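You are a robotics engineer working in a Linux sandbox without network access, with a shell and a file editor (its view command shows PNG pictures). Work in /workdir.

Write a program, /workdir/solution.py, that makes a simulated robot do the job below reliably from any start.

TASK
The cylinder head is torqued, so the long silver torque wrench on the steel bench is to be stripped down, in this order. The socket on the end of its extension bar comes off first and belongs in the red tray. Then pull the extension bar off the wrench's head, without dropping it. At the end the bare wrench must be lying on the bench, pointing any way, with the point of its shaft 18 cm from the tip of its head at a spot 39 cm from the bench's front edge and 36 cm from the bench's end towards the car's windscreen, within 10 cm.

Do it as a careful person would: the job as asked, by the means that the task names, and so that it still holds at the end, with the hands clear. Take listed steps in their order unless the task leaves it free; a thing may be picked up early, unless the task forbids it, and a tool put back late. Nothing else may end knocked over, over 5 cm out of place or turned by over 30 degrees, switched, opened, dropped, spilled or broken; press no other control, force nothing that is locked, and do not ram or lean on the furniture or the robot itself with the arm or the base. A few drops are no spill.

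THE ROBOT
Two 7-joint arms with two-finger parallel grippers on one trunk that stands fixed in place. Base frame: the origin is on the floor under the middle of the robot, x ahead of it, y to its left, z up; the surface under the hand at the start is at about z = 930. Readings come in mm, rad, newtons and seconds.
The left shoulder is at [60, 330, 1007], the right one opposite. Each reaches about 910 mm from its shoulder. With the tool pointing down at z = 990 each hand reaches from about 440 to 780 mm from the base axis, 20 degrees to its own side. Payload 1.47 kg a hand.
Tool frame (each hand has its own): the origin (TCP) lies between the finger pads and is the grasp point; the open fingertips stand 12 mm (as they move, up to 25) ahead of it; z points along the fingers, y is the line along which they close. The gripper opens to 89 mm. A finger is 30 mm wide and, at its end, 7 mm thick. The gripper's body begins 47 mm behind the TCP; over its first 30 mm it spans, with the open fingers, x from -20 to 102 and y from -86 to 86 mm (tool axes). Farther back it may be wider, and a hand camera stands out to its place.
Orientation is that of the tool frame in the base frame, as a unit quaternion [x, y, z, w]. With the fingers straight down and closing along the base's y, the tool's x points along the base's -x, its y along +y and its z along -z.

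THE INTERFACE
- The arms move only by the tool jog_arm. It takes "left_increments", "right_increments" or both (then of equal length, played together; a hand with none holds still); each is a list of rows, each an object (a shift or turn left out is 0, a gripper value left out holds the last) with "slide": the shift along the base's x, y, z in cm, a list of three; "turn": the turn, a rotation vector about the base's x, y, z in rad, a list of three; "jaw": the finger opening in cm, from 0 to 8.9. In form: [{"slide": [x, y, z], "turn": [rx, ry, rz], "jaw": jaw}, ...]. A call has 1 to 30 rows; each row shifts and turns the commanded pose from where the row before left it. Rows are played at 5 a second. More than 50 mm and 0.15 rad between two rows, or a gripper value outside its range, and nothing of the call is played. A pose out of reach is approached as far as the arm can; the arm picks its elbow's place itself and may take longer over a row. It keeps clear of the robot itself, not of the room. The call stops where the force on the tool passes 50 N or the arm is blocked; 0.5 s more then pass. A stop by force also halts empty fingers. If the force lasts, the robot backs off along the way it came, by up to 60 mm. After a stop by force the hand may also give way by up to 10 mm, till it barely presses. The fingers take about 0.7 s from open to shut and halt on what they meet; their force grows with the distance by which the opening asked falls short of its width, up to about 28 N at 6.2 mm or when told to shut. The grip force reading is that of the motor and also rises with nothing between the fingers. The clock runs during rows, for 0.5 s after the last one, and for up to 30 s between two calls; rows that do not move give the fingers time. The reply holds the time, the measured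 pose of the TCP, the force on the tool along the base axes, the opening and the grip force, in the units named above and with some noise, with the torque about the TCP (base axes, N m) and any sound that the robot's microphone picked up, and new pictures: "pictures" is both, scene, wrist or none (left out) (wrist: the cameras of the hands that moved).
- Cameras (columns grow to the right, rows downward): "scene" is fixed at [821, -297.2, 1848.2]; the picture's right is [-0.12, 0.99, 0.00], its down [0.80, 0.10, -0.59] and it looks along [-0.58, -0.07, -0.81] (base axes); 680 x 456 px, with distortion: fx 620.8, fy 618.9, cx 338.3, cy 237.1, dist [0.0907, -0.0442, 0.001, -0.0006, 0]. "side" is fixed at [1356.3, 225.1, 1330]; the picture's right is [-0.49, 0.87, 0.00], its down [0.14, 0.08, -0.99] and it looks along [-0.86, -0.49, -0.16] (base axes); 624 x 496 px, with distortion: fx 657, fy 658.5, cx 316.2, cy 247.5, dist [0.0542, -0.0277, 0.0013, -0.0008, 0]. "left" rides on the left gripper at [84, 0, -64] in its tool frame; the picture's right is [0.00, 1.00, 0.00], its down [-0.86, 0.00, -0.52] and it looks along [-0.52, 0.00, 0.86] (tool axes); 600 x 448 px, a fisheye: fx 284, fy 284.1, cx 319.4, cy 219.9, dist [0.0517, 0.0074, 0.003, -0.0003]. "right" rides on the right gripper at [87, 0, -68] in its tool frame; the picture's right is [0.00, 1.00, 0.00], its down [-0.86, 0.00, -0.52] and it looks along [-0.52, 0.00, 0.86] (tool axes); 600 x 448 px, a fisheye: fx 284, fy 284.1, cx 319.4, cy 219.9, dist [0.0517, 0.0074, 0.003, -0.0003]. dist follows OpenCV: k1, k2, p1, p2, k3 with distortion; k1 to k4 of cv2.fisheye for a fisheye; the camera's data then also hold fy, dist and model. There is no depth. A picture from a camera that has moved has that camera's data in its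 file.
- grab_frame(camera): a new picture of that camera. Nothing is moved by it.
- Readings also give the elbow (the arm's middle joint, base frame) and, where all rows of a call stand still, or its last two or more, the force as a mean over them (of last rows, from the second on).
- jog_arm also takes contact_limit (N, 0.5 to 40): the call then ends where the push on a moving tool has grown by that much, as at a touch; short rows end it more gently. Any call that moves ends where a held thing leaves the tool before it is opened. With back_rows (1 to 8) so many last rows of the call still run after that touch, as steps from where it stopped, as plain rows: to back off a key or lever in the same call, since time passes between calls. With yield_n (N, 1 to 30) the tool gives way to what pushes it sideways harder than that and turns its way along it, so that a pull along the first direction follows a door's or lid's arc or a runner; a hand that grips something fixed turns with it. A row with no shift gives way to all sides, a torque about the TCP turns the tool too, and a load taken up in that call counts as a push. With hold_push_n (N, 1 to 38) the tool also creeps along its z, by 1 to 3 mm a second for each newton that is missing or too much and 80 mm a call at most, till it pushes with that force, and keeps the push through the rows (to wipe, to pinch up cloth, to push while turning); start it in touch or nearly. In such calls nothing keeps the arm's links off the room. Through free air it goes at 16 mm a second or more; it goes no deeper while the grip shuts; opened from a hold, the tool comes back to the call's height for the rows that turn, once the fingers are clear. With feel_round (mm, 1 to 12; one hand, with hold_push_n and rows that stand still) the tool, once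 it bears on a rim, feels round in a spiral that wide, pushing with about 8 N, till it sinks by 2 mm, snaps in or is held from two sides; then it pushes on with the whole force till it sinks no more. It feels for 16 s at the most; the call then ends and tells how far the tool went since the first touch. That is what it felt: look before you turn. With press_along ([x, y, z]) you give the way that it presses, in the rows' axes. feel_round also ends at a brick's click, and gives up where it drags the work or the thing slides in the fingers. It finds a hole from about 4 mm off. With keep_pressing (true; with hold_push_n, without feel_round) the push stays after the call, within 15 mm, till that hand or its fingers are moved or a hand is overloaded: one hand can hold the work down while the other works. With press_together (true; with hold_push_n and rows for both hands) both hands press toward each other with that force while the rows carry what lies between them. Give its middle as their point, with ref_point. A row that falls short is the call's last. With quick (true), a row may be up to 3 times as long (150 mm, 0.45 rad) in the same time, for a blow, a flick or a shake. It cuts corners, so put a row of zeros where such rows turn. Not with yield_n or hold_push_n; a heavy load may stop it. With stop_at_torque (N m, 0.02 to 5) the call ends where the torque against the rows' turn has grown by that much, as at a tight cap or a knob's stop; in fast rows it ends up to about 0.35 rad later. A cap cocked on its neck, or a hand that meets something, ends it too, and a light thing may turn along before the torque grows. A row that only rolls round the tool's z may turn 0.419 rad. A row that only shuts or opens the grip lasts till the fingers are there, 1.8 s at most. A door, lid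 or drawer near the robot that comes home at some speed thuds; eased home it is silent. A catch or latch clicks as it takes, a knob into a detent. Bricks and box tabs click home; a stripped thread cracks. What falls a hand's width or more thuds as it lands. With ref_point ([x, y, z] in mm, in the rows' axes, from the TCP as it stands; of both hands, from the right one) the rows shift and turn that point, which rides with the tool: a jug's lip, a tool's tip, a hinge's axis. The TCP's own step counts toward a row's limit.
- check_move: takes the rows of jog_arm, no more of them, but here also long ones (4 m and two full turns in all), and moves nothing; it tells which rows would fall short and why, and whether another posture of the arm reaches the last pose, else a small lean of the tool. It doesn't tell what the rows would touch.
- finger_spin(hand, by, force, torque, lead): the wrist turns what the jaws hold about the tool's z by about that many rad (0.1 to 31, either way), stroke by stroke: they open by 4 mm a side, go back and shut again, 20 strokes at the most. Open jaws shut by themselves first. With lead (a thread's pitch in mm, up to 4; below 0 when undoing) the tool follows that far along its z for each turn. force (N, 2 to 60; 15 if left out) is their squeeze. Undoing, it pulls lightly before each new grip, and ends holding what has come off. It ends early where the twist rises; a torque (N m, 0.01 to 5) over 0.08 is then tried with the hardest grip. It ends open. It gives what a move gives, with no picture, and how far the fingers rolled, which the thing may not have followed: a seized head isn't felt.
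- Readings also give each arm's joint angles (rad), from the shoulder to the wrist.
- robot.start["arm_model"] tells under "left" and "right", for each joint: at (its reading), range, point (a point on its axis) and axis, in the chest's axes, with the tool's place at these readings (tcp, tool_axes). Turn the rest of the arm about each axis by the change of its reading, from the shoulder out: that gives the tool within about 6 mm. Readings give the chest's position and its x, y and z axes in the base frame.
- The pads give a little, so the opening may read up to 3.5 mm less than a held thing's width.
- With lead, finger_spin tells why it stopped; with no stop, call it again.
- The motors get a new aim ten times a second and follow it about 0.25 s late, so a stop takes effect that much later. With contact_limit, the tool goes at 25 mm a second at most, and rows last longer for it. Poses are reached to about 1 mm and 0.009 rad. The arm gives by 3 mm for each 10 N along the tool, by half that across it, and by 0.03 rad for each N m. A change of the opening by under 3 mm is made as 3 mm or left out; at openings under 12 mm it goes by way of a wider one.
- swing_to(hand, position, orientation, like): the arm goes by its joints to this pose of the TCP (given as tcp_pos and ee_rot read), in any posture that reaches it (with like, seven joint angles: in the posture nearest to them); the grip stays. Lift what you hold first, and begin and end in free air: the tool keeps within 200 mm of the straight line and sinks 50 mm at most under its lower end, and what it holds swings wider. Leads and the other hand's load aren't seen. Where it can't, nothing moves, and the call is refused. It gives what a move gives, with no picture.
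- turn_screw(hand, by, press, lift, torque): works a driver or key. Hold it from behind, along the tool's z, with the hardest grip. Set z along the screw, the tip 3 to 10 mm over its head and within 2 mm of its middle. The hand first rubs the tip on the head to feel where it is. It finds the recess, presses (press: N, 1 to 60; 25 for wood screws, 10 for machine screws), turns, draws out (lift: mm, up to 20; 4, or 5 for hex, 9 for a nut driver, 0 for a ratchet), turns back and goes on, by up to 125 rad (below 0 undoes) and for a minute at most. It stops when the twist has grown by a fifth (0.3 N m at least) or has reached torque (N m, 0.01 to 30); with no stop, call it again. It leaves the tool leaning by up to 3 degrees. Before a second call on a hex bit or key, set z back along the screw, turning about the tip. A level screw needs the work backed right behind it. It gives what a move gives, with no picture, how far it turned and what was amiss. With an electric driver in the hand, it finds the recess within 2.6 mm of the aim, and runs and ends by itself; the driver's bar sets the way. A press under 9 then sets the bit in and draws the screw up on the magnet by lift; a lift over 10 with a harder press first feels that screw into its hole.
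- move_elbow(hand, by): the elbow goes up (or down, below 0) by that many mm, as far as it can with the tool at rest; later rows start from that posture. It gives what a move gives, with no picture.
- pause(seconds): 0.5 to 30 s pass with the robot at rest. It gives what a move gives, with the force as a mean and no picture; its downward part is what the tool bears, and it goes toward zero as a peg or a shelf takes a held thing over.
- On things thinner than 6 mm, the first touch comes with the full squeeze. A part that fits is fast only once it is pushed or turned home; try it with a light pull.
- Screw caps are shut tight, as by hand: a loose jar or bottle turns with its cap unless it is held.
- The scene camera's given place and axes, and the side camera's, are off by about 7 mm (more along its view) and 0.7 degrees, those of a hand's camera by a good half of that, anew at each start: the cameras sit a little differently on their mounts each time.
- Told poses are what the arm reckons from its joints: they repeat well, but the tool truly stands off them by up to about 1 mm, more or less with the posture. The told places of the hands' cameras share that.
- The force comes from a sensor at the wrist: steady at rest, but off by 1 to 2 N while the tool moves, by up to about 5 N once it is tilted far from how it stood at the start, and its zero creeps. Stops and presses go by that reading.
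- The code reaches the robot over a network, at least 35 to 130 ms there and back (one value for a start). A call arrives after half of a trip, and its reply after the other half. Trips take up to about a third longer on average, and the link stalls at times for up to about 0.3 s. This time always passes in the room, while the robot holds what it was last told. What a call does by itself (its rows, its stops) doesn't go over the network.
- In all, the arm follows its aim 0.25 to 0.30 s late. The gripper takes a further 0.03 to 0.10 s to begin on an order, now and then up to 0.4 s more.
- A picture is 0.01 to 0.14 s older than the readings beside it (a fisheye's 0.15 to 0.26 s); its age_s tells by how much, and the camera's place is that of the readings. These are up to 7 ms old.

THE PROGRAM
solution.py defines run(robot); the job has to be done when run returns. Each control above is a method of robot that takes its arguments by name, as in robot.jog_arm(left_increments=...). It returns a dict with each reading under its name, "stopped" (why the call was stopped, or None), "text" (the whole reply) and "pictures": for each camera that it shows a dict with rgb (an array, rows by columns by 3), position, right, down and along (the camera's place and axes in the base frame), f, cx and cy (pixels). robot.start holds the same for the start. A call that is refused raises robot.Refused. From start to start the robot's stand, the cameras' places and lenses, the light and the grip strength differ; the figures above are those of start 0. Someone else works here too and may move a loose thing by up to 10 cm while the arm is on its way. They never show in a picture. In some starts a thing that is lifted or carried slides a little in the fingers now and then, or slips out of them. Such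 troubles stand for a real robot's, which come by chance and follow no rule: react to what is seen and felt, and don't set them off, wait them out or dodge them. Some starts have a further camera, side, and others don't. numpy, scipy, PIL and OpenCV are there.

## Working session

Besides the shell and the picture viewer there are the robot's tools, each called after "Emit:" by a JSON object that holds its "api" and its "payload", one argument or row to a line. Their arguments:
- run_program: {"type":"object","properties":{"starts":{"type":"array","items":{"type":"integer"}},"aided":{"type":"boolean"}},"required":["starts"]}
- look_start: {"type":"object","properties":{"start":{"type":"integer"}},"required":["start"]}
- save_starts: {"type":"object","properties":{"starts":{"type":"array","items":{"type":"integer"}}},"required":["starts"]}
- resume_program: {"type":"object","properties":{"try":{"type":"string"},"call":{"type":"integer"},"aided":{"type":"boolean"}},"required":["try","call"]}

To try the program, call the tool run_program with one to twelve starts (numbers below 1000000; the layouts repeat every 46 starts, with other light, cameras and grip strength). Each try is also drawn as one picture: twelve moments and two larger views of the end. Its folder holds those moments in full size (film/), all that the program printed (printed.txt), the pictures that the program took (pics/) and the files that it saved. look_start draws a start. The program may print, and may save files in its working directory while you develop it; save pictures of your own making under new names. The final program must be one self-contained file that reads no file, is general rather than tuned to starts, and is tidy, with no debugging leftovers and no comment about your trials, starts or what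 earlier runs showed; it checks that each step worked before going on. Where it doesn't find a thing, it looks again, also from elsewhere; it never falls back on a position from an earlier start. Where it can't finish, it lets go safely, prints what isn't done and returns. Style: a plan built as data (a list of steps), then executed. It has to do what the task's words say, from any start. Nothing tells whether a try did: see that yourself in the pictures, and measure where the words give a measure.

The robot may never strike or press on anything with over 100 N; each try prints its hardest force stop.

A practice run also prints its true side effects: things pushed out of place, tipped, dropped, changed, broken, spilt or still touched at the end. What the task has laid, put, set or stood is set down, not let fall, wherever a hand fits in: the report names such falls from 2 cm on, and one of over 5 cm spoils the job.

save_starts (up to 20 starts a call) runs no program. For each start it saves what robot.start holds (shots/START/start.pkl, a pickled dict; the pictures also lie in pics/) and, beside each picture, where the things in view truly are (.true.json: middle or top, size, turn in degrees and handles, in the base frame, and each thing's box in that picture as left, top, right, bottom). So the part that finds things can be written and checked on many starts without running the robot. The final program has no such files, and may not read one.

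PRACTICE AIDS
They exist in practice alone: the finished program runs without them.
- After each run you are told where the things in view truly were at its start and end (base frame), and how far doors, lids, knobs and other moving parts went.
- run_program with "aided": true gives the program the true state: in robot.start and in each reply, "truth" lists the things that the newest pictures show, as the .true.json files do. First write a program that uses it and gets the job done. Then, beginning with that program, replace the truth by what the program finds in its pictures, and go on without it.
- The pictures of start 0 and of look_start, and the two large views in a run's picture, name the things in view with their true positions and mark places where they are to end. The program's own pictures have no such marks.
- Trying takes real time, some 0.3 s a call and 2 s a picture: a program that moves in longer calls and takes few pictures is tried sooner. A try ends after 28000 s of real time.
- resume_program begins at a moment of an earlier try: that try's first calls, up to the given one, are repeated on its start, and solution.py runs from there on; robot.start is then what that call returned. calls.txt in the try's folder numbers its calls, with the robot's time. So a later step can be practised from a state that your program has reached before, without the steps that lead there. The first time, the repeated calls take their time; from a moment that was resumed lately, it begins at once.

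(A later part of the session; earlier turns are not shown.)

```bash
cd /workdir && cat src/e_job.py
```

```text
# ---------------------------------------------------------------- the job

SWEEPS = [(degrees(0, -48, 48), 330), (degrees(20, 62, -20, -62), 380)]


class Job:
    """What is known of the bench and the parts, and the actions that the plan is made of."""

    def __init__(self, robot):
        self.hands = Hands(robot)
        self.mounts = {hand: np.zeros(6) for hand in HANDS}
        self.overview, self.views = [], []
        self.bench = self.tray = self.wrench = None
        self.located = self.in_doubt = self.socket_in_tray = self.wrench_at_spot = self.finished = False
        self.mounted, self.carried, self.standing = [BAR, SOCKET], None, np.empty((0, 4))
        self.reach, self.steady, self.pull = 670.0, None, None
        self.ways_in = {}

    @property
    def top(self):
        return self.mounted[-1].top if self.mounted else 0.0

    def obstacles(self, hand):
        return np.vstack([self.hands.balls(other(hand)), self.wrench.balls(self.top), self.standing])

    def lost(self, name):
        self.located = False
        return Trouble(f"the {name} was not found")

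    # ---- getting out of the way

    def rest_pose(self, hand, azimuth=None, radius=330):
        arm = self.hands.arms[hand]
        azimuth = 0.25 * arm.outward if azimuth is None else azimuth
        return Pose(arm.around(azimuth, radius, 380), azimuth, np.radians(57))

    def aloft(self, hand):
        """The hand as it stands but high over the bench, drawn in as far as its reach there needs."""
        arm, here = self.hands.arms[hand], self.hands.pose(hand)
        azimuth = arm.azimuth(here.pos)
        radius = min(level_distance(here.pos, arm.shoulder), 480 + 290 * here.axes[:, 2] @ heading(azimuth))
        return replace(here, pos=arm.around(azimuth, radius, max(LOOK_HEIGHT, here.pos[2] - BENCH_Z)))

    def rest(self, *which):
        for hand in which or HANDS:
            if np.linalg.norm(self.hands.pose(hand).pos - self.rest_pose(hand).pos) > 10:
                self.hands.go(hand, self.aloft(hand))
                self.hands.swing(hand, self.rest_pose(hand))

    def leave(self, hand):
        """Let go, unless a part is being carried, and go back the way the hand came in."""
        hands, route = self.hands, self.ways_in[hand]
        keep = self.carried is not None and hand == self.pull.hand
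        if not keep and 5 < hands.width(hand) < AJAR - 12:
            hands.set_jaw(hand, AJAR - 8)
        here = hands.pose(hand)
        nearest = np.argmin([np.linalg.norm(pose.pos - here.pos) for pose in route])
        first, *further = route[:max(nearest, 1)][::-1]
        hands.go(hand, here.raised(6), first, stride=20.0)
        hands.go(hand, *further or [first], jaw=None if keep else OPEN)
        del self.ways_in[hand]

    def back_off(self):
        if self.carried and not self.hands.holds(self.pull.hand, self.carried.width):
            print(f"The {self.carried.name} has slipped out of the fingers.")
            self.carried = None
        for hand in reversed(list(self.ways_in)):
            self.leave(hand)

    # ---- looking

    def view(self, hand):
        view = View(self.hands.picture(hand), hand, self.hands)
        view.remount(self.mounts[hand])
        return view

    def look_at(self, target, skew=0.0, hand=None):
        """A view of the target from above, with the hand turned by about skew from facing it."""
        hand = hand or self.hands.by_distance(target)[0]
        self.rest(other(hand))
        facing, up = self.hands.arms[hand].azimuth(target), self.aloft(hand)
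        choices = [(share, pitch) for share in (1.0, 0.6, 0.2) for pitch in degrees(45, 55, 65, 75, 85)]
        routes = [[up, Pose(target, facing + share * skew, pitch).viewing(LOOK_HEIGHT)] for share, pitch in choices]
        costs = [1 - share + 2 * (pitch - 1.25) ** 2 for share, pitch in choices]
        self.hands.go(hand, *easiest(self.hands, hand, routes, OPEN, self.obstacles(hand), costs))
        return self.view(hand)

    def sweep(self, azimuths, radius):
        views = []
        if self.overview:
            self.rest()
        for azimuth in azimuths:
            self.hands.go_together({hand: [self.rest_pose(hand, azimuth, radius)] for hand in HANDS})
            views += [self.view(hand) for hand in HANDS]
        self.hands.go_together({hand: [self.rest_pose(hand)] for hand in HANDS})
        return views

    def survey(self):
        """Look all round with both hands; where that does not show everything, once more from elsewhere."""
        for sweep in SWEEPS:
            views = self.sweep(*sweep)
            bench = find_bench(views)
            if bench is None:
                continue
            self.mounts = mount_errors(views, bench, bench.spot)
            tray = find_tray(views, bench, bench.middle, BENCH_SIZE[0] / 2)
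            wrench = tray and find_wrench(views, bench, tray, self.mounted, bench.middle, BENCH_SIZE[0] / 2 - 150,
                                          self.wrench and self.wrench.yaw)
            if wrench:
                self.bench, self.tray, self.wrench, self.located = bench, tray, wrench, True
                self.overview, self.views = self.overview or views, views
                note('survey', bench.spot, tray.middle, wrench.drive)
                return
        raise Trouble("the bench, the tray and the wrench were not all found")

    def study_wrench(self):
        """Look closely from three sides. After a slip, also see whether the top part came off."""
        hand, last = self.hands.by_distance(self.wrench.drive)[0], self.wrench
        self.views = [self.look_at(last.point(MARK), 0.0, hand)]
        self.views += [self.look_at(last.point(0, self.top), skew, hand) for skew in degrees(-70, 70)]
        self.mounts = mount_errors(self.overview + self.views, self.bench, last.point(MARK))
        sure = self.mounted[:-1] if self.in_doubt else self.mounted
        wrench = find_wrench(self.views, self.bench, self.tray, sure, last.point(WRENCH_LENGTH / 2), 150, last.yaw)
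        if wrench is None:
            raise self.lost("wrench")
        if self.in_doubt and not still_mounted(self.views, wrench, self.mounted[-1]):
            self.mounted = sure
        self.wrench, self.in_doubt = wrench, False

    def check_wrench_unmoved(self, *which):
        now = fit_wrench([self.view(hand) for hand in which], self.wrench, self.mounted, AROUND)[1]
        note('unmoved', level_distance(now.drive, self.wrench.drive))
        if level_distance(now.drive, self.wrench.drive) > 7:
            raise Trouble("the wrench is not where it was")

    def see_tray(self, view):
        tray = find_tray([view], self.bench, self.tray.middle, 150)
        if tray is None:
            raise self.lost("tray")
        self.tray = tray

    def free_room(self):
        """Tells for points of the bench how far the nearest thing other than the wrench is, or an edge."""
        taken = find_clutter(self.views, self.wrench.point(MARK), 1000)
        taken = taken[spatial.KDTree(self.wrench.balls()[:, :2]).query(taken[:, :2])[0] > 35]
        tree = spatial.KDTree(np.vstack([taken, self.tray.rim(), self.standing[:, :3]])[:, :2])
        return lambda points: np.where(self.tray.inset(points) < 0, tree.query(points[..., :2])[0], 0)

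    # ---- pulling the top part off

    def choose_grips(self):
        """Where the hands cannot both get at the wrench, it is first moved to where they can."""
        pair = plan_pull(self.hands, self.wrench, self.tray, self.mounted[-1], self.reach)
        if pair is None:
            self.bring_within_reach()
            self.study_wrench()
            pair = plan_pull(self.hands, self.wrench, self.tray, self.mounted[-1], self.reach)
        if pair is None:
            raise Trouble("the two hands cannot both get at the wrench")
        self.steady, self.pull = pair
        debug_grips(self)

    def line_up(self):
        hands, steady, pull = self.hands, self.steady, self.pull
        hands.go(pull.hand, self.aloft(pull.hand), pull.route[0])
        hands.swing(steady.hand, steady.route[0], steady.postures[0])
        self.ways_in[steady.hand] = steady.route
        hands.go(steady.hand, *steady.route[1:3])
        self.check_wrench_unmoved(*HANDS)

    def hold_bar(self):
        hands, hand, grip = self.hands, self.steady.hand, self.steady.pose
        hands.go(hand, grip.backed(45), jaw=AJAR)
        hands.creep(hand, grip)
        hands.set_jaw(hand, 0)
        if not hands.holds(hand, BAR.width):
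            raise Trouble("the bar is not in the fingers")

    def press_head(self):
        hands, hand, press = self.hands, self.steady.hand, self.steady.pose
        hands.set_jaw(hand, 0)
        hands.go(hand, press.raised(14), stride=10.0, contact_limit=8)
        if not hands.lower(hand, 24, 3):
            raise Trouble("the fingertips did not meet the wrench's head")
        note('pressed at', hands.pose(hand).pos - press.pos)

    def take(self, hand, route, width, jaw=AJAR):
        """Come down along a route and close the fingers on something of this width."""
        self.ways_in[hand] = route
        self.hands.go(hand, route[-2], jaw=jaw)
        self.hands.creep(hand, route[-1])
        self.hands.set_jaw(hand, 0)
        note('took', self.hands.width(hand), self.hands.force(hand))
        if not self.hands.holds(hand, width):
            raise Trouble("the fingers did not close on it")

    def grip_top_part(self):
        self.take(self.pull.hand, self.pull.route, self.mounted[-1].width)

    def pull_apart(self):
        """One hand pulls up while the other bears down, so that the wrench stays on the bench."""
        hands, puller, holder, part = self.hands, self.pull.hand, self.steady.hand, self.mounted[-1]
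        free, floor = {hand: hands.force(hand)[2] for hand in HANDS}, hands.pose(puller).pos[2]
        raised = pressed = pull = push = peak = 0.0
        off, self.in_doubt = False, True
        while not off and pull < 44 and raised < 60:
            press = float(np.clip(0.7 * (min(pull + 4, 40) - push), 0, 6))
            rise = 2.0 if push > min(pull, 38) - 4 or pressed > 50 else 0.0
            hands.nudge({puller: rise * UP, holder: -press * UP})
            raised, pressed = raised + rise, pressed + press
            pull, push = free[puller] - hands.force(puller)[2], hands.force(holder)[2] - free[holder]
            off = hands.pose(puller).pos[2] - floor > 10 and pull < 5
            peak = max(peak, pull)
        note('pulled', off, raised, pressed, peak, hands.width(puller))
        hands.nudge({puller: (max(DRAW - raised, 0) if off else -raised) * UP, holder: pressed * UP}, 3)
        if not off:
            self.reach = level_distance(hands.arms[puller].shoulder, self.wrench.drive) - 50
            raise Trouble(f"the {part.name} did not come off")
        if not hands.holds(puller, part.width):
            raise Trouble(f"the fingers slipped off the {part.name}")
        self.carried, self.in_doubt = self.mounted.pop(), False
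        del self.ways_in[puller]
        self.leave(holder)

    # ---- setting parts down

    def set_down(self, over, down):
        """Lower the carried part by touch, for it may have slid in the fingers, and let go."""
        hands, hand = self.hands, self.pull.hand
        self.ways_in[hand] = [down.raised(120), down.raised(50), down]
        hands.go(hand, over, down.raised(30), stride=20.0)
        touched = hands.lower(hand, 42, 3)
        note('set down', touched, hands.pose(hand).pos - down.pos, hands.width(hand))
        if not touched or not hands.holds(hand, self.carried.width):
            raise Trouble(f"the {self.carried.name} did not come to rest")
        self.carried = None
        self.leave(hand)

    def search_for_socket(self):
        """Look closely wherever the bench has changed since the start."""
        for sweep in SWEEPS:
            for place in find_changes(self.overview, self.sweep(*sweep), self.bench):
                found = find_socket([self.look_at(place, skew) for skew in degrees(0, -70, 70)], place, 30)
                if found and min(level_distance(found[0], ball) for ball in self.wrench.balls()) > 20:
                    return found
        raise Trouble("the socket was not found on the bench")

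    def regain_socket(self):
        """A socket that got out of the fingers is picked up again, to be set down properly."""
        if self.carried:
            return
        place, lying = self.search_for_socket()
        self.see_tray(self.look_at(self.tray.middle))
        hand, in_tray = self.hands.by_distance((place + self.tray.middle) / 2)[0], self.tray.inset(place) > 0
        yaws = np.radians(np.arange(0, 360, 15)) if lying is None else (lying, lying + np.pi)
        point = above_bench(place, in_tray * TRAY_FLOOR + SOCKET.held_at - SOCKET.foot - 2)
        routes = [from_above(Pose(point, yaw, pitch)) for yaw in yaws for pitch in degrees(90, 75, 105, 60)]
        grips = ranked_grips(self.hands, hand, routes, SOCKET.width + 14, np.vstack([self.tray.balls(), self.wrench.balls(self.top)]),
                             np.array([(route[-1].pitch - np.pi / 2) ** 2 for route in routes]))
        if not grips and in_tray:
            self.socket_in_tray = True
            return
        if not grips:
            raise Trouble("the fingers cannot get at the socket")
        self.pull = grips[0]
        self.rest(other(hand))
        self.hands.go(hand, self.aloft(hand), self.pull.route[0])
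        self.take(hand, self.pull.route, SOCKET.width, SOCKET.width + 14)
        self.carried = SOCKET
        self.leave(hand)

    def put_socket(self):
        hands, hand = self.hands, self.pull.hand
        now, height = hands.pose(hand), TRAY_FLOOR + SOCKET.held_at - SOCKET.foot
        routes, turns = [], np.radians(np.arange(-180, 180, 20))
        for turn in turns:
            down = Pose(above_bench(self.tray.middle, height), now.yaw + turn, self.pull.pose.pitch)
            look = down.viewing(160)
            routes.append([now.moved(0.4 * (look.pos - now.pos) * [1, 1, 0]), look, down.raised(50), down])
        aside, look, _, down = easiest(hands, hand, routes, AJAR, self.obstacles(hand), 0.1 * np.abs(turns))
        hands.go(hand, aside, look, stride=25.0)
        self.see_tray(self.view(hand))
        if level_distance(self.tray.middle, down.pos) > 15:
            raise Trouble("the tray is not where it was")
        self.set_down(down.raised(50), down)

    def look_in_tray(self):
        view = self.look_at(self.tray.middle)
        self.see_tray(view)
        found = find_socket([view], self.tray.middle, TRAY_SIZE[0] / 2)
        self.socket_in_tray = found is not None and self.tray.inset(found[0]) > 0

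    def stand_part(self):
        """Stand the carried part on a free patch of the bench, out of the wrench's way."""
        hands, hand, part = self.hands, self.pull.hand, self.carried
        now, height = hands.pose(hand), part.held_at - part.foot
        way = np.vstack([wrench.balls() for wrench in self.wrench.steps_to(self.wrench.marked_at(self.bench.spot), 8)])
        spots = level_grid(self.wrench.drive, 600, 0, 30).reshape(-1, 3)
        room = np.minimum(self.free_room()(spots), self.bench.inset(spots))
        berth = spatial.KDTree(way[:, :2]).query(spots[:, :2])[0]
        costs = 6 * short_of(room, 100) ** 2 + 6 * short_of(berth, 140) ** 2 + np.linalg.norm((spots - now.pos)[:, :2], axis=1) / 300
        keep, routes = np.argsort(costs)[:40], []
        for spot in spots[keep]:
            turn = hands.arms[hand].azimuth(spot) - hands.arms[hand].azimuth(now.pos)
            down = Pose(above_bench(spot, height), now.yaw + turn, self.pull.pose.pitch)
            routes.append([down.raised(70), down])
        over, down = easiest(hands, hand, routes, AJAR, hands.balls(other(hand)), costs[keep])
        note('stand at', down.pos)
        self.standing = Wrench(down.pos, 0.0).bar_balls(part.top - part.foot)
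        self.set_down(over, down)

    # ---- moving the wrench

    def place_costs(self, places):
        """What it costs to lay the wrench at each place, by the room there and on the way."""
        room, costs = self.free_room(), []
        for place in places:
            way = np.array([wrench.balls()[:, :3] for wrench in self.wrench.steps_to(place, 8)])
            costs.append(8 * short_of(room(way[-1]).min(), 50) ** 2 + 3 * short_of(room(way).min(), 25) ** 2
                         + 8 * short_of(self.bench.inset(way[-1]).min(), 30) ** 2)
        return np.array(costs)

    def carry_wrench(self, places, costs):
        """Take the wrench where it balances and carry it, just clear of the bench, to the easiest of the places."""
        hands, balance = self.hands, BALANCE + sum(part.shifts_balance for part in self.mounted)
        start = self.wrench.point(balance, SHAFT_GRIP_HEIGHT)
        hand = hands.by_distance((start + places[0].point(balance)) / 2)[0]
        self.rest(other(hand))
        routes, prices = [], []
        for place, cost in zip(places, costs):
            for flip in (0, np.pi):
                for pitch in degrees(75, 90, 105):
                    grip = Pose(start, self.wrench.yaw + flip, pitch)
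                    goal = Pose(place.point(balance, SHAFT_GRIP_HEIGHT), place.yaw + flip, pitch)
                    routes.append([self.aloft(hand), grip.raised(170), grip, goal.raised(40)])
                    prices.append(cost + 4 * (pitch - np.pi / 2) ** 2)
        around = np.vstack([hands.balls(other(hand)), self.standing, self.tray.balls(), self.wrench.bar_balls(self.top)])
        up, above, grip, over = easiest(hands, hand, routes, AJAR, around, prices)
        note('carry', hand, grip.pos, over.pos, np.degrees([grip.yaw, over.yaw, grip.pitch]))
        hands.go(hand, up, above)
        self.check_wrench_unmoved(hand)
        self.take(hand, [above, grip.raised(40), grip], SHAFT_WIDTH)
        try:
            hands.go(hand, grip.raised(LIFT), stride=6.0)
            hands.go(hand, over.at_height(hands.pose(hand).pos[2] - BENCH_Z), stride=15.0)
        finally:
            if hands.holds(hand, SHAFT_WIDTH):
                hands.lower(hand, LIFT + 8, 17)
            here = hands.pose(hand)
            note('lowered', here.pos, hands.force(hand))
            yaw = self.wrench.yaw + wrap(here.yaw - grip.yaw)
            self.wrench = Wrench(above_bench(here.pos - balance * heading(yaw), 0), yaw)
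            inward = 60 * unit((hands.arms[hand].shoulder - here.pos) * [1, 1, 0])
            self.ways_in[hand] = [here.moved(inward + 110 * UP), here.raised(30), here]
        self.leave(hand)

    def bring_within_reach(self):
        hands = self.hands
        yaws = (self.wrench.yaw, self.wrench.yaw + wrap(2 * (self.bench.yaw + np.pi / 2 - self.wrench.yaw)) / 2)
        places = [Wrench(drive, yaw) for drive in level_grid(self.wrench.drive, 300, 0, 30).reshape(-1, 3) for yaw in yaws]
        near, far = np.sort([[level_distance(arm.shoulder, place.drive) for arm in hands.arms.values()] for place in places]).T
        costs = (self.place_costs(places) + (np.maximum(far - 740, 0) / 100) ** 2
                 + (np.maximum(near - self.reach + 40, 0) / 20) ** 2 + (np.maximum(330 - near, 0) / 50) ** 2
                 + [level_distance(place.drive, self.wrench.drive) / 300 for place in places])
        for k in np.argsort(costs)[:30:2]:
            if all(plan_pull(hands, places[k], self.tray, part, self.reach - 10) for part in self.mounted):
                return self.carry_wrench([places[k]], [0.0])
        raise Trouble("there is no place where both hands can get at the wrench")

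    def lay_wrench_at_spot(self):
        spot = self.bench.spot
        self.views += [self.look_at(spot)]
        marks = [mark for mark in level_grid(spot, 120, 0, 15).reshape(-1, 3) if level_distance(mark, spot) < 61]
        choices = [(mark, turn) for mark in marks for turn in degrees(0, -12, 12, -25, 25)]
        places = [replace(self.wrench, yaw=self.wrench.yaw + turn).marked_at(mark) for mark, turn in choices]
        costs = self.place_costs(places) + [2 * (level_distance(mark, spot) / 50) ** 2 + 3 * abs(turn) for mark, turn in choices]
        keep = np.argsort(costs)[:60]
        self.carry_wrench([places[k] for k in keep], costs[keep])

    def check_spot(self):
        off = level_distance(self.wrench.point(MARK), self.bench.spot)
        note('off spot', off)
        self.wrench_at_spot = off < 75

    def finish(self):
        self.rest()
        self.finished = True


# ---------------------------------------------------------------- the plan

@dataclass(frozen=True)
class Step:
    """Actions that are run in their order, again if need be, until the step's check holds."""
    aim: str
    actions: list
    done: Callable


PLAN = [
    Step("find the bench, the tray and the wrench",
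         [Job.survey],
         lambda job: job.located),
    Step("pull the socket off the extension bar",
         [Job.study_wrench, Job.choose_grips, Job.line_up, Job.hold_bar, Job.grip_top_part, Job.pull_apart],
         lambda job: SOCKET not in job.mounted),
    Step("put the socket in the red tray",
         [Job.regain_socket, Job.put_socket, Job.look_in_tray],
         lambda job: job.socket_in_tray),
    Step("pull the extension bar off the wrench",
         [Job.study_wrench, Job.choose_grips, Job.line_up, Job.press_head, Job.grip_top_part, Job.pull_apart],
         lambda job: BAR not in job.mounted),
    Step("set the extension bar down",
         [Job.stand_part],
         lambda job: job.carried is None),
    Step("lay the wrench at its spot",
         [Job.study_wrench, Job.check_spot, Job.lay_wrench_at_spot, Job.study_wrench, Job.check_spot],
         lambda job: job.wrench_at_spot),
    Step("look the work over and take the hands clear",
         [Job.look_in_tray, Job.finish],
         lambda job: job.finished),
]
TRIES = 5


def attempt(job, actions, done=lambda job: False):
    try:
        for action in actions:
            note('--', round(job.hands.reading["clock"]), action.__name__)
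            action(job)
            if done(job):
                return
    except (Trouble, job.hands.robot.Refused) as trouble:
        print(f"{action.__name__}: {trouble}")


def run(robot):
    job, tries = Job(robot), {step.aim: 0 for step in PLAN}
    dev_hook(job)
    while True:
        open_steps = [step for step in PLAN if not step.done(job)]
        if not open_steps or tries[open_steps[0].aim] == TRIES:
            break
        step = open_steps[0]
        tries[step.aim] += 1
        attempt(job, step.actions, step.done)
        attempt(job, [Job.back_off])
    if open_steps:
        attempt(job, [Job.stand_part] if job.carried else [])
        attempt(job, [Job.back_off, Job.rest])
        print("Not done: " + "; ".join(step.aim for step in open_steps))
    else:
        print("Done.")
```

```bash
cd /workdir && cat src/d_eyes.py
```

```text
# ---------------------------------------------------------------- seeing

def edges_of(light, typical):
    """Steps and thin lines as complex numbers: the size (0 to 1) is the strength, the angle twice the normal's."""
    dx, dy, dxx, dyy, dxy = (cv2.Sobel(light, cv2.CV_32F, *order) for order in ((1, 0), (0, 1), (2, 0), (0, 2), (1, 1)))
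    energy = ((dx + 1j * dy) / 8) ** 2 + 0.16 * (dxx - dyy + 2j * dxy) * (dxx + dyy)
    return energy / (np.abs(energy) + typical ** 2)


def blurred(image, sigma):
    return cv2.GaussianBlur(np.asarray(image, np.float32), (0, 0), sigma)


class View:
    """A wrist picture, with what the robot itself hides masked out."""

    def __init__(self, picture, hand, hands):
        self.hand = hand
        self.told = np.array([picture[key] for key in ("position", "right", "down", "along")], float)
        self.remount(np.zeros(6))
        self.focal, self.centre = np.array([[picture["f"], picture["fy"]], [picture["cx"], picture["cy"]]])
        self.lens = np.array([*picture["dist"][::-1], 1.0])
        rgb = blurred(picture["rgb"], 0.8) + 10
        self.light = np.log(rgb.mean(2))
        self.redness = np.log(rgb[..., 0] / rgb[..., 1:].max(2))
        self.seen = self.unhidden(hands)
        self.edges = edges_of(self.light, 0.06)

    def remount(self, error):
        """Allow for the camera's shift and turn on its mount, given in its own axes."""
        self.position = self.told[0] + error[:3] @ self.told[1:]
        self.axes = Rotation.from_rotvec(error[3:]).as_matrix() @ self.told[1:]

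    def on_bench(self, rays):
        """Where rays, given in the camera's axes, meet the bench."""
        rays = rays @ self.axes
        return self.position + rays * (BENCH_Z - self.position[2]) / rays[:, 2:]

    def bent(self, angle):
        return angle * np.polyval(self.lens, angle ** 2)

    def project(self, points):
        local = (points - self.position) @ self.axes.T
        aside = np.hypot(local[..., 0], local[..., 1]) + 1e-6
        angle = np.minimum(np.arctan2(aside, local[..., 2]), 1.6)
        return self.centre + self.focal * local[..., :2] * (self.bent(angle) / aside)[..., None]

    def unhidden(self, hands):
        rows, columns = self.light.shape
        pixels = (np.stack(np.meshgrid(np.arange(1.5, columns, 4), np.arange(1.5, rows, 4)), -1) - self.centre) / self.focal
        aside, angles = np.linalg.norm(pixels, axis=2, keepdims=True), np.linspace(0, 1.6, 50)
        angle = np.interp(aside, self.bent(angles), angles)
        rays = np.concatenate([np.sin(angle) * pixels / aside, np.cos(angle)], 2) @ self.axes
        hidden = angle[..., 0] > 1.06
        for hand in HANDS:
            pose = hands.pose(hand)
            for box in hand_boxes(hands.width(hand)) + [[-4], [4]] - (self.position - pose.pos) @ pose.axes:
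                reach = box[:, None, None] / (rays @ pose.axes + 1e-9)
                enters, leaves = reach.min(0).max(2), reach.max(0).min(2)
                hidden |= (0 < enters) & (enters < leaves)
            for ball in hands.arms[hand].balls(hands.joints(hand))[6:]:
                offset = ball[:3] - self.position
                hidden |= rays @ offset > np.sqrt(max(offset @ offset - (ball[3] + 10) ** 2, 0))
        seen = cv2.resize(np.float32(~hidden), (columns, rows), interpolation=cv2.INTER_NEAREST)
        return cv2.erode(seen, np.ones((7, 7)), borderValue=0)

    def sample(self, image, points):
        """The image's values at a table of points."""
        return cv2.remap(image, self.project(points).astype(np.float32), None, cv2.INTER_LINEAR)


def level_grid(middle, size, height, step):
    run = np.arange(-size / 2, size / 2 + 1, step)
    return above_bench(middle, height) + np.stack([*np.meshgrid(run, run), np.zeros((len(run),) * 2)], -1)


def mount_errors(views, bench, middle):
    """How each hand's camera sits on its mount: so that all views agree on the bench's mottling."""
    step, sheets, matches = 2.0, [], []
    points = level_grid(middle, 900, 0, step)
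    for view in views:
        light = view.sample(view.light, points)
        detail = blurred(light, 1.2) - blurred(light, 6)
        sheet = np.uint8(np.clip(128 + 40 * detail / np.sqrt(blurred(detail ** 2, 8) + 1e-5), 0, 255))
        steep = np.linalg.norm(points - view.position, axis=2) < 1.6 * (view.position[2] - BENCH_Z)
        usable = (view.sample(view.seen, points) > 0.99) & steep & (bench.inset(points) > 0) & (blurred(detail ** 2, 3) < 0.01)
        sheets.append((view, sheet, cv2.erode(np.uint8(usable), np.ones((21, 21)), borderValue=0)))
    for (a, sheet_a, usable_a), (b, sheet_b, usable_b) in combinations(sheets, 2):
        here = 16 * np.argwhere((usable_a & usable_b)[::16, ::16])[:, ::-1].astype(np.float32)
        if len(here):
            there = cv2.calcOpticalFlowPyrLK(sheet_a, sheet_b, here, None, winSize=(31, 31), maxLevel=2)[0]
            back = cv2.calcOpticalFlowPyrLK(sheet_b, sheet_a, there, None, winSize=(31, 31), maxLevel=2)[0]
            sure = (np.linalg.norm(back - here, axis=1) < 0.5) & (np.linalg.norm(there - here, axis=1) < 15)
            matches.append([(view, (points[0, 0] + step * np.pad(place[sure], ((0, 0), (0, 1))) - view.position) @ view.axes.T)
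                            for view, place in ((a, here), (b, there))])
    usual = np.array([3.0] * 3 + [0.006] * 3)

    def mismatch(errors, soft):
        """The gaps count as angles, so that drawing the cameras nearer gains nothing; wide ones count less."""
        for view in views:
            view.remount(usual * errors.reshape(2, 6)[HANDS.index(view.hand)])
        gaps = np.concatenate([[], *((a.on_bench(rays_a) - b.on_bench(rays_b))[:, :2].ravel()
                                     / (a.position[2] + b.position[2] - 2 * BENCH_Z) for (a, rays_a), (b, rays_b) in matches)])
        return np.concatenate([np.sign(gaps) * soft * np.sqrt(np.log1p((800 * gaps / soft) ** 2)), errors])

    errors = np.zeros(12)
    for soft in (5.0, 1.0):
        errors = optimize.least_squares(mismatch, errors, args=(soft,), bounds=(-5, 5)).x
    mismatch(errors, soft)
    return dict(zip(HANDS, usual * errors.reshape(2, 6)))


class Chart:
    """A square of the bench's level as several views show it together, at one height."""

    def __init__(self, views, middle, size, height, step):
        self.step, self.points = step, level_grid(middle, size, height, step)
        weights = edges = busy = red = 0.0
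        for view in views:
            steepness = (view.position[2] - BENCH_Z - height) / np.linalg.norm(view.position - self.points, axis=2)
            weight = (view.sample(view.seen, self.points) > 0.99) * steepness ** 2
            own = edges_of(view.sample(view.light, self.points), 0.025 * step)
            weights += weight
            edges += weight * own
            busy += weight * np.abs(own) ** 2
            red += weight * np.clip((view.sample(view.redness, self.points) - 0.12) / 0.15, 0, 1)
        self.seen = np.float32(weights > 0.15)
        self.edges, self.busy, self.red = (layer / (weights + 0.05) for layer in (edges, busy, red))

    def turned(self, image, yaw):
        """The image with its rows along yaw."""
        middle = (np.array(image.shape) - 1) / 2
        return cv2.warpAffine(np.float32(image), cv2.getRotationMatrix2D(middle, np.degrees(yaw), 1), image.shape)

    def lines(self, yaw):
        """How much each place shows an edge along yaw, and not across it; turned likewise."""
        return self.turned(-(self.edges * np.exp(-2j * yaw)).real, yaw)

    def mean(self, image, along, across):
        """For each place of a turned image, the mean over a rectangle given by its offsets in mm."""
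        (left, right), (top, bottom) = (np.round(np.divide(span, self.step)).astype(int) for span in (along, across))
        whole = cv2.boxFilter(image, -1, (right - left + 1, bottom - top + 1), anchor=(0, 0), borderType=cv2.BORDER_CONSTANT)
        return cv2.warpAffine(whole, np.float32([[1, 0, -left], [0, 1, -top]]), image.shape, flags=cv2.INTER_NEAREST)

    def best(self, yaws, score):
        """The highest score over all places and yaws, with its place and yaw."""
        found = (-np.inf, None, None)
        for yaw in yaws:
            _, value, _, place = cv2.minMaxLoc(score(yaw))
            if value > found[0]:
                along, across = self.step * (np.array(place) - (len(self.points) - 1) / 2)
                found = (value, self.points.mean((0, 1)) + along * heading(yaw) + across * heading(yaw + np.pi / 2), yaw)
        return found


def find_bench(views):
    """The top's outline. Seen from the front, which faces the robot, the windscreen's end is on the right."""
    chart, (length, depth) = Chart(views, (450, 0), 2600, 0, 6.0), BENCH_SIZE

    def outline(yaw):
        lines = chart.lines(yaw)
        ends = sum(chart.mean(lines, (0, depth), (y - 6, y + 6)) for y in (0, length))
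        return ends - sum(chart.mean(lines, (x - 6, x + 6), (0, length)) for x in (0, depth))

    score, corner, yaw = chart.best(np.radians(np.arange(-90, 90)), outline)
    note('bench', score)
    return Bench(corner, yaw) if score > 0.6 else None


def find_tray(views, bench, near, within):
    chart = Chart(views, near, 2 * within + 250, TRAY_RIM - 4, 4.0)
    red = (2 * chart.red * (bench.inset(chart.points) > -30) - 1) * chart.seen

    def rectangle(yaw):
        image, halves = chart.turned(red, yaw), [np.divide(TRAY_SIZE, 2) + margin for margin in (-2, 2, 24)]
        inside, rim, wider = (chart.mean(image, (-a, a), (-b, b)) for a, b in halves)
        return inside - (wider * halves[2].prod() - rim * halves[1].prod()) / (halves[2].prod() - halves[1].prod())

    score, middle, yaw = chart.best(np.radians(np.arange(0, 180, 4)), rectangle)
    note('tray', score)
    return Tray(above_bench(middle, 0), yaw) if score > 0.7 else None


def find_shaft(views, bench, tray, near, within):
    """A straight stripe of edges as long as the wrench, by its middle and direction."""
    chart, half = Chart(views, near, 2 * within + WRENCH_LENGTH + 100, SHAFT_HEIGHT, 4.0), (WRENCH_LENGTH + HEAD_RADIUS) / 2
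    chart.edges *= (bench.inset(chart.points) > 18) & (tray.inset(chart.points) < -10)
    cuts = np.linspace(-half, half, 5)

    def stripe(yaw):
        lines = chart.lines(yaw)
        beside = np.maximum(chart.mean(lines, (-50, 50), (-56, -32)), chart.mean(lines, (-50, 50), (32, 56)))
        lines = chart.mean(lines, (0, 0), (-12, 12)) - np.maximum(beside, 0)
        parts = np.array([chart.mean(lines, span, (0, 0)) for span in zip(cuts, cuts[1:])])
        return parts.mean(0) + parts.min(0)

    score, middle, yaw = chart.best(np.radians(np.arange(0, 180, 2)), stripe)
    note('shaft', score)
    return (middle, yaw) if score > 0.35 else None


# An outline has a row for each of its points: the place, the tangent, and +1 for an edge or -1 for none.

def line_outline(start, end, count, sign=1):
    places = start + (end - start) * (np.arange(count)[:, None] + 0.5) / count
    return np.column_stack([places, np.tile([*unit(end - start), sign], (count, 1))])


def rod_outline(start, end, radius, eye, count):
    side = radius * unit(np.cross(end - start, start - eye))
    return np.vstack([line_outline(start + way, end + way, count) for way in (side, -side)])


def ring_outline(middle, radius, angles):
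    return np.array([[*(middle + radius * heading(angle)), *heading(angle + np.pi / 2), 1] for angle in angles])


def part_outline(part, foot, eye):
    """A part that stands upright with its lower end at foot."""
    top, all_round = foot + (part.top - part.foot) * UP, np.radians(np.arange(0, 360, 20))
    if part is SOCKET:
        return np.vstack([rod_outline(foot, top, part.width / 2, eye, 6), ring_outline(top, part.width / 2, all_round),
                          ring_outline(top, 9, all_round)])
    return np.vstack([rod_outline(foot, foot + 24 * UP, 12, eye, 3),
                      rod_outline(foot + 32 * UP, top - 16 * UP, part.width / 2, eye, 12)])


def face_outline(wrench, corners):
    """A flat face on top of the wrench, by the corners (along, across) of one of its halves."""
    lines = [line_outline(wrench.point(corners[0][0] + 12, BAR.foot), wrench.point(corners[-1][0] - 8, BAR.foot), 6, -1)]
    for side in heading(wrench.yaw + np.pi / 2) * [[1], [-1]]:
        points = [wrench.point(along, BAR.foot) + across * side for along, across in corners]
        lines += [line_outline(a, b, 2 + int(np.linalg.norm(b - a) / 16)) for a, b in zip(points, points[1:])]
    return np.vstack(lines)


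def head_outline(wrench, parts, eye):
    return np.vstack([ring_outline(wrench.point(0, BAR.foot), 19, wrench.yaw + np.radians(np.arange(90, 271, 15))),
                      face_outline(wrench, [(3, 19), (32, 13.5), (48, 8.5), (48, 0)]),
                      *(part_outline(part, wrench.point(0, part.foot), eye) for part in parts)])


def wrench_outline(wrench, parts, eye):
    return np.vstack([head_outline(wrench, parts, eye),
                      rod_outline(wrench.point(52), wrench.point(238), SHAFT_WIDTH / 2, eye, 6),
                      rod_outline(wrench.point(52), wrench.point(238), 3, eye, 4),
                      face_outline(wrench, [(242, 0), (242, 10.5), (325, 10.5), (325, 0)]),
                      rod_outline(wrench.point(352, 17), wrench.point(438, 17), 15, eye, 3)])


def agreement(views, outline, pivot, moves, blur):
    """How well the views' edges follow an outline, for each move (x, y, turn about the pivot) of it."""
    total, count = 0.0, 0.0
    for view in views:
        points, tangents, signs = np.hsplit(outline(view.position), [3, 6])
        running = (view.project(points + tangents) - view.project(points)) @ [1, 1j]
        normal, weight = -signs[:, 0] * np.exp(2j * np.angle(running)), np.minimum(np.abs(running), 1.0)
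        spread = max(blur * view.focal[0] / np.linalg.norm(pivot - view.position), 0.3)
        layers = blurred(np.dstack([view.edges.real, view.edges.imag, view.seen]) * view.seen[..., None], spread)
        found = view.sample(layers, points + moves[:, None] * [1, 1, 0] + moves[:, None, 2:] * np.cross(UP, points - pivot))
        total += (found[..., 0] * normal.real + found[..., 1] * normal.imag) @ weight
        count += found[..., 2] @ weight + 0.2 * weight.sum()
    return total / count


def move_grid(yaw, along, across, turn):
    """Moves on a grid; each of its directions is given as (reach, step)."""
    along, across, turn = np.meshgrid(*(np.arange(-reach, reach + step / 2, step) for reach, step in (along, across, turn)))
    return (along[..., None] * heading(yaw) + across[..., None] * heading(yaw + np.pi / 2) + turn[..., None] * UP).reshape(-1, 3)


def fit_wrench(views, wrench, parts, grids):
    """The wrench moved to where its outline fits best, and how well it fits."""
    for blur, *grid in grids:
        moves = move_grid(wrench.yaw, *grid)
        scores = agreement(views, lambda eye: wrench_outline(wrench, parts, eye), wrench.drive, moves, blur)
        move = moves[scores.argmax()]
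        wrench = Wrench(wrench.drive + move * [1, 1, 0], wrench.yaw + move[2])
    return scores.max(), wrench


ROUGH = [(2.0, (90, 3), (21, 3), (0.07, 0.023))]
AROUND = [(1.5, (110, 2.5), (110, 2.5), (0, 1)), (0.5, (2.5, 0.5), (2.5, 0.5), (0, 1))]
CLOSE = [(1.0, (6, 1.5), (6, 1.5), (0.03, 0.01)), (0.5, (1.5, 0.5), (1.5, 0.5), (0.01, 0.003))]


def find_wrench(views, bench, tray, parts, near, within, pointing):
    """The wrench with its middle near a place; if it is known how it pointed, it is not taken as turned round."""
    shaft = find_shaft(views, bench, tray, near, within)
    if shaft is None:
        return None
    middle, yaw = shaft
    ways = [way for way in (yaw, yaw + np.pi) if pointing is None or np.cos(way - pointing) >= 0]
    guesses = [Wrench(above_bench(middle - (WRENCH_LENGTH / 2 + 10) * heading(way), 0), way) for way in ways]
    score, wrench = max((fit_wrench(views, guess, parts, ROUGH + CLOSE) for guess in guesses), key=lambda fit: fit[0])
    note('wrench', score, wrench.drive[:2], np.degrees(wrap(wrench.yaw)))
    return wrench if score > 0.25 else None


def still_mounted(views, wrench, part):
    foot, moves = wrench.point(0, part.foot), move_grid(0, (4, 1), (4, 1), (0, 1))
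    score = agreement(views, lambda eye: part_outline(part, foot, eye), foot, moves, 0.5).max()
    note('mounted', part.name, score)
    return score > (0.47 if part is SOCKET else 0.2)


def solid(chart):
    """Where a chart shows a thing, not just the bench's stains and mottling."""
    return cv2.morphologyEx(blurred(chart.busy, 2), cv2.MORPH_OPEN, cv2.getStructuringElement(cv2.MORPH_ELLIPSE, (7, 7)))


def find_clutter(views, middle, size):
    """Points of the bench's level that are taken by something, or are not in view."""
    chart = Chart(views, middle, size, 6, 3.0)
    return chart.points[::2, ::2][((solid(chart) > 0.33) | (chart.seen == 0))[::2, ::2]]


def find_changes(before, after, bench):
    """The places on the bench where something has come to lie, the plainest first."""
    old, new = (Chart(views, bench.middle, 1450, 15, 3.0) for views in (before, after))
    gain = (solid(new) - cv2.dilate(solid(old), np.ones((5, 5)))) * (bench.inset(new.points) > 5) * old.seen
    places = []
    while gain.max() > 0.25 and len(places) < 4:
        places.append(new.points[np.unravel_index(gain.argmax(), gain.shape)])
        note('change', gain.max(), places[-1])
        gain[np.linalg.norm(new.points - places[-1], axis=2) < 60] = 0
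    return places


def find_standing_socket(views, near, within):
    foot, moves = above_bench(near, TRAY_FLOOR / 2), move_grid(0, (within, 2), (within, 2), (0, 1))
    scores = agreement(views, lambda eye: part_outline(SOCKET, foot, eye), foot, moves, 1.0)
    note('standing', scores.max())
    return (above_bench(foot + moves[scores.argmax()], 0), None) if scores.max() > 0.47 else None


def find_lying_socket(views, near, within):
    """A short grey stripe of edges that does not go on at either end."""
    chart = Chart(views, near, 2 * within + 100, 17, 1.5)

    def stripe(yaw):
        lines = chart.lines(yaw)
        beyond = np.maximum(*(chart.mean(np.maximum(lines, 0), span, (-10, 10)) for span in ((-45, -25), (25, 45))))
        lines *= chart.turned((1 - chart.red) * (np.linalg.norm(chart.points - above_bench(near, 17), axis=2) < within + 25), yaw)
        return chart.mean(lines, (-18, 18), (-10, 10)) - beyond

    score, middle, yaw = chart.best(np.radians(np.arange(0, 180, 5)), stripe)
    note('lying', score, middle, yaw)
    return (above_bench(middle, 0), yaw) if score > 0.35 else None


def find_socket(views, near, within):
    """The loose socket's place and, if it lies, its yaw."""
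    return find_standing_socket(views, near, within) or find_lying_socket(views, near, within)
```

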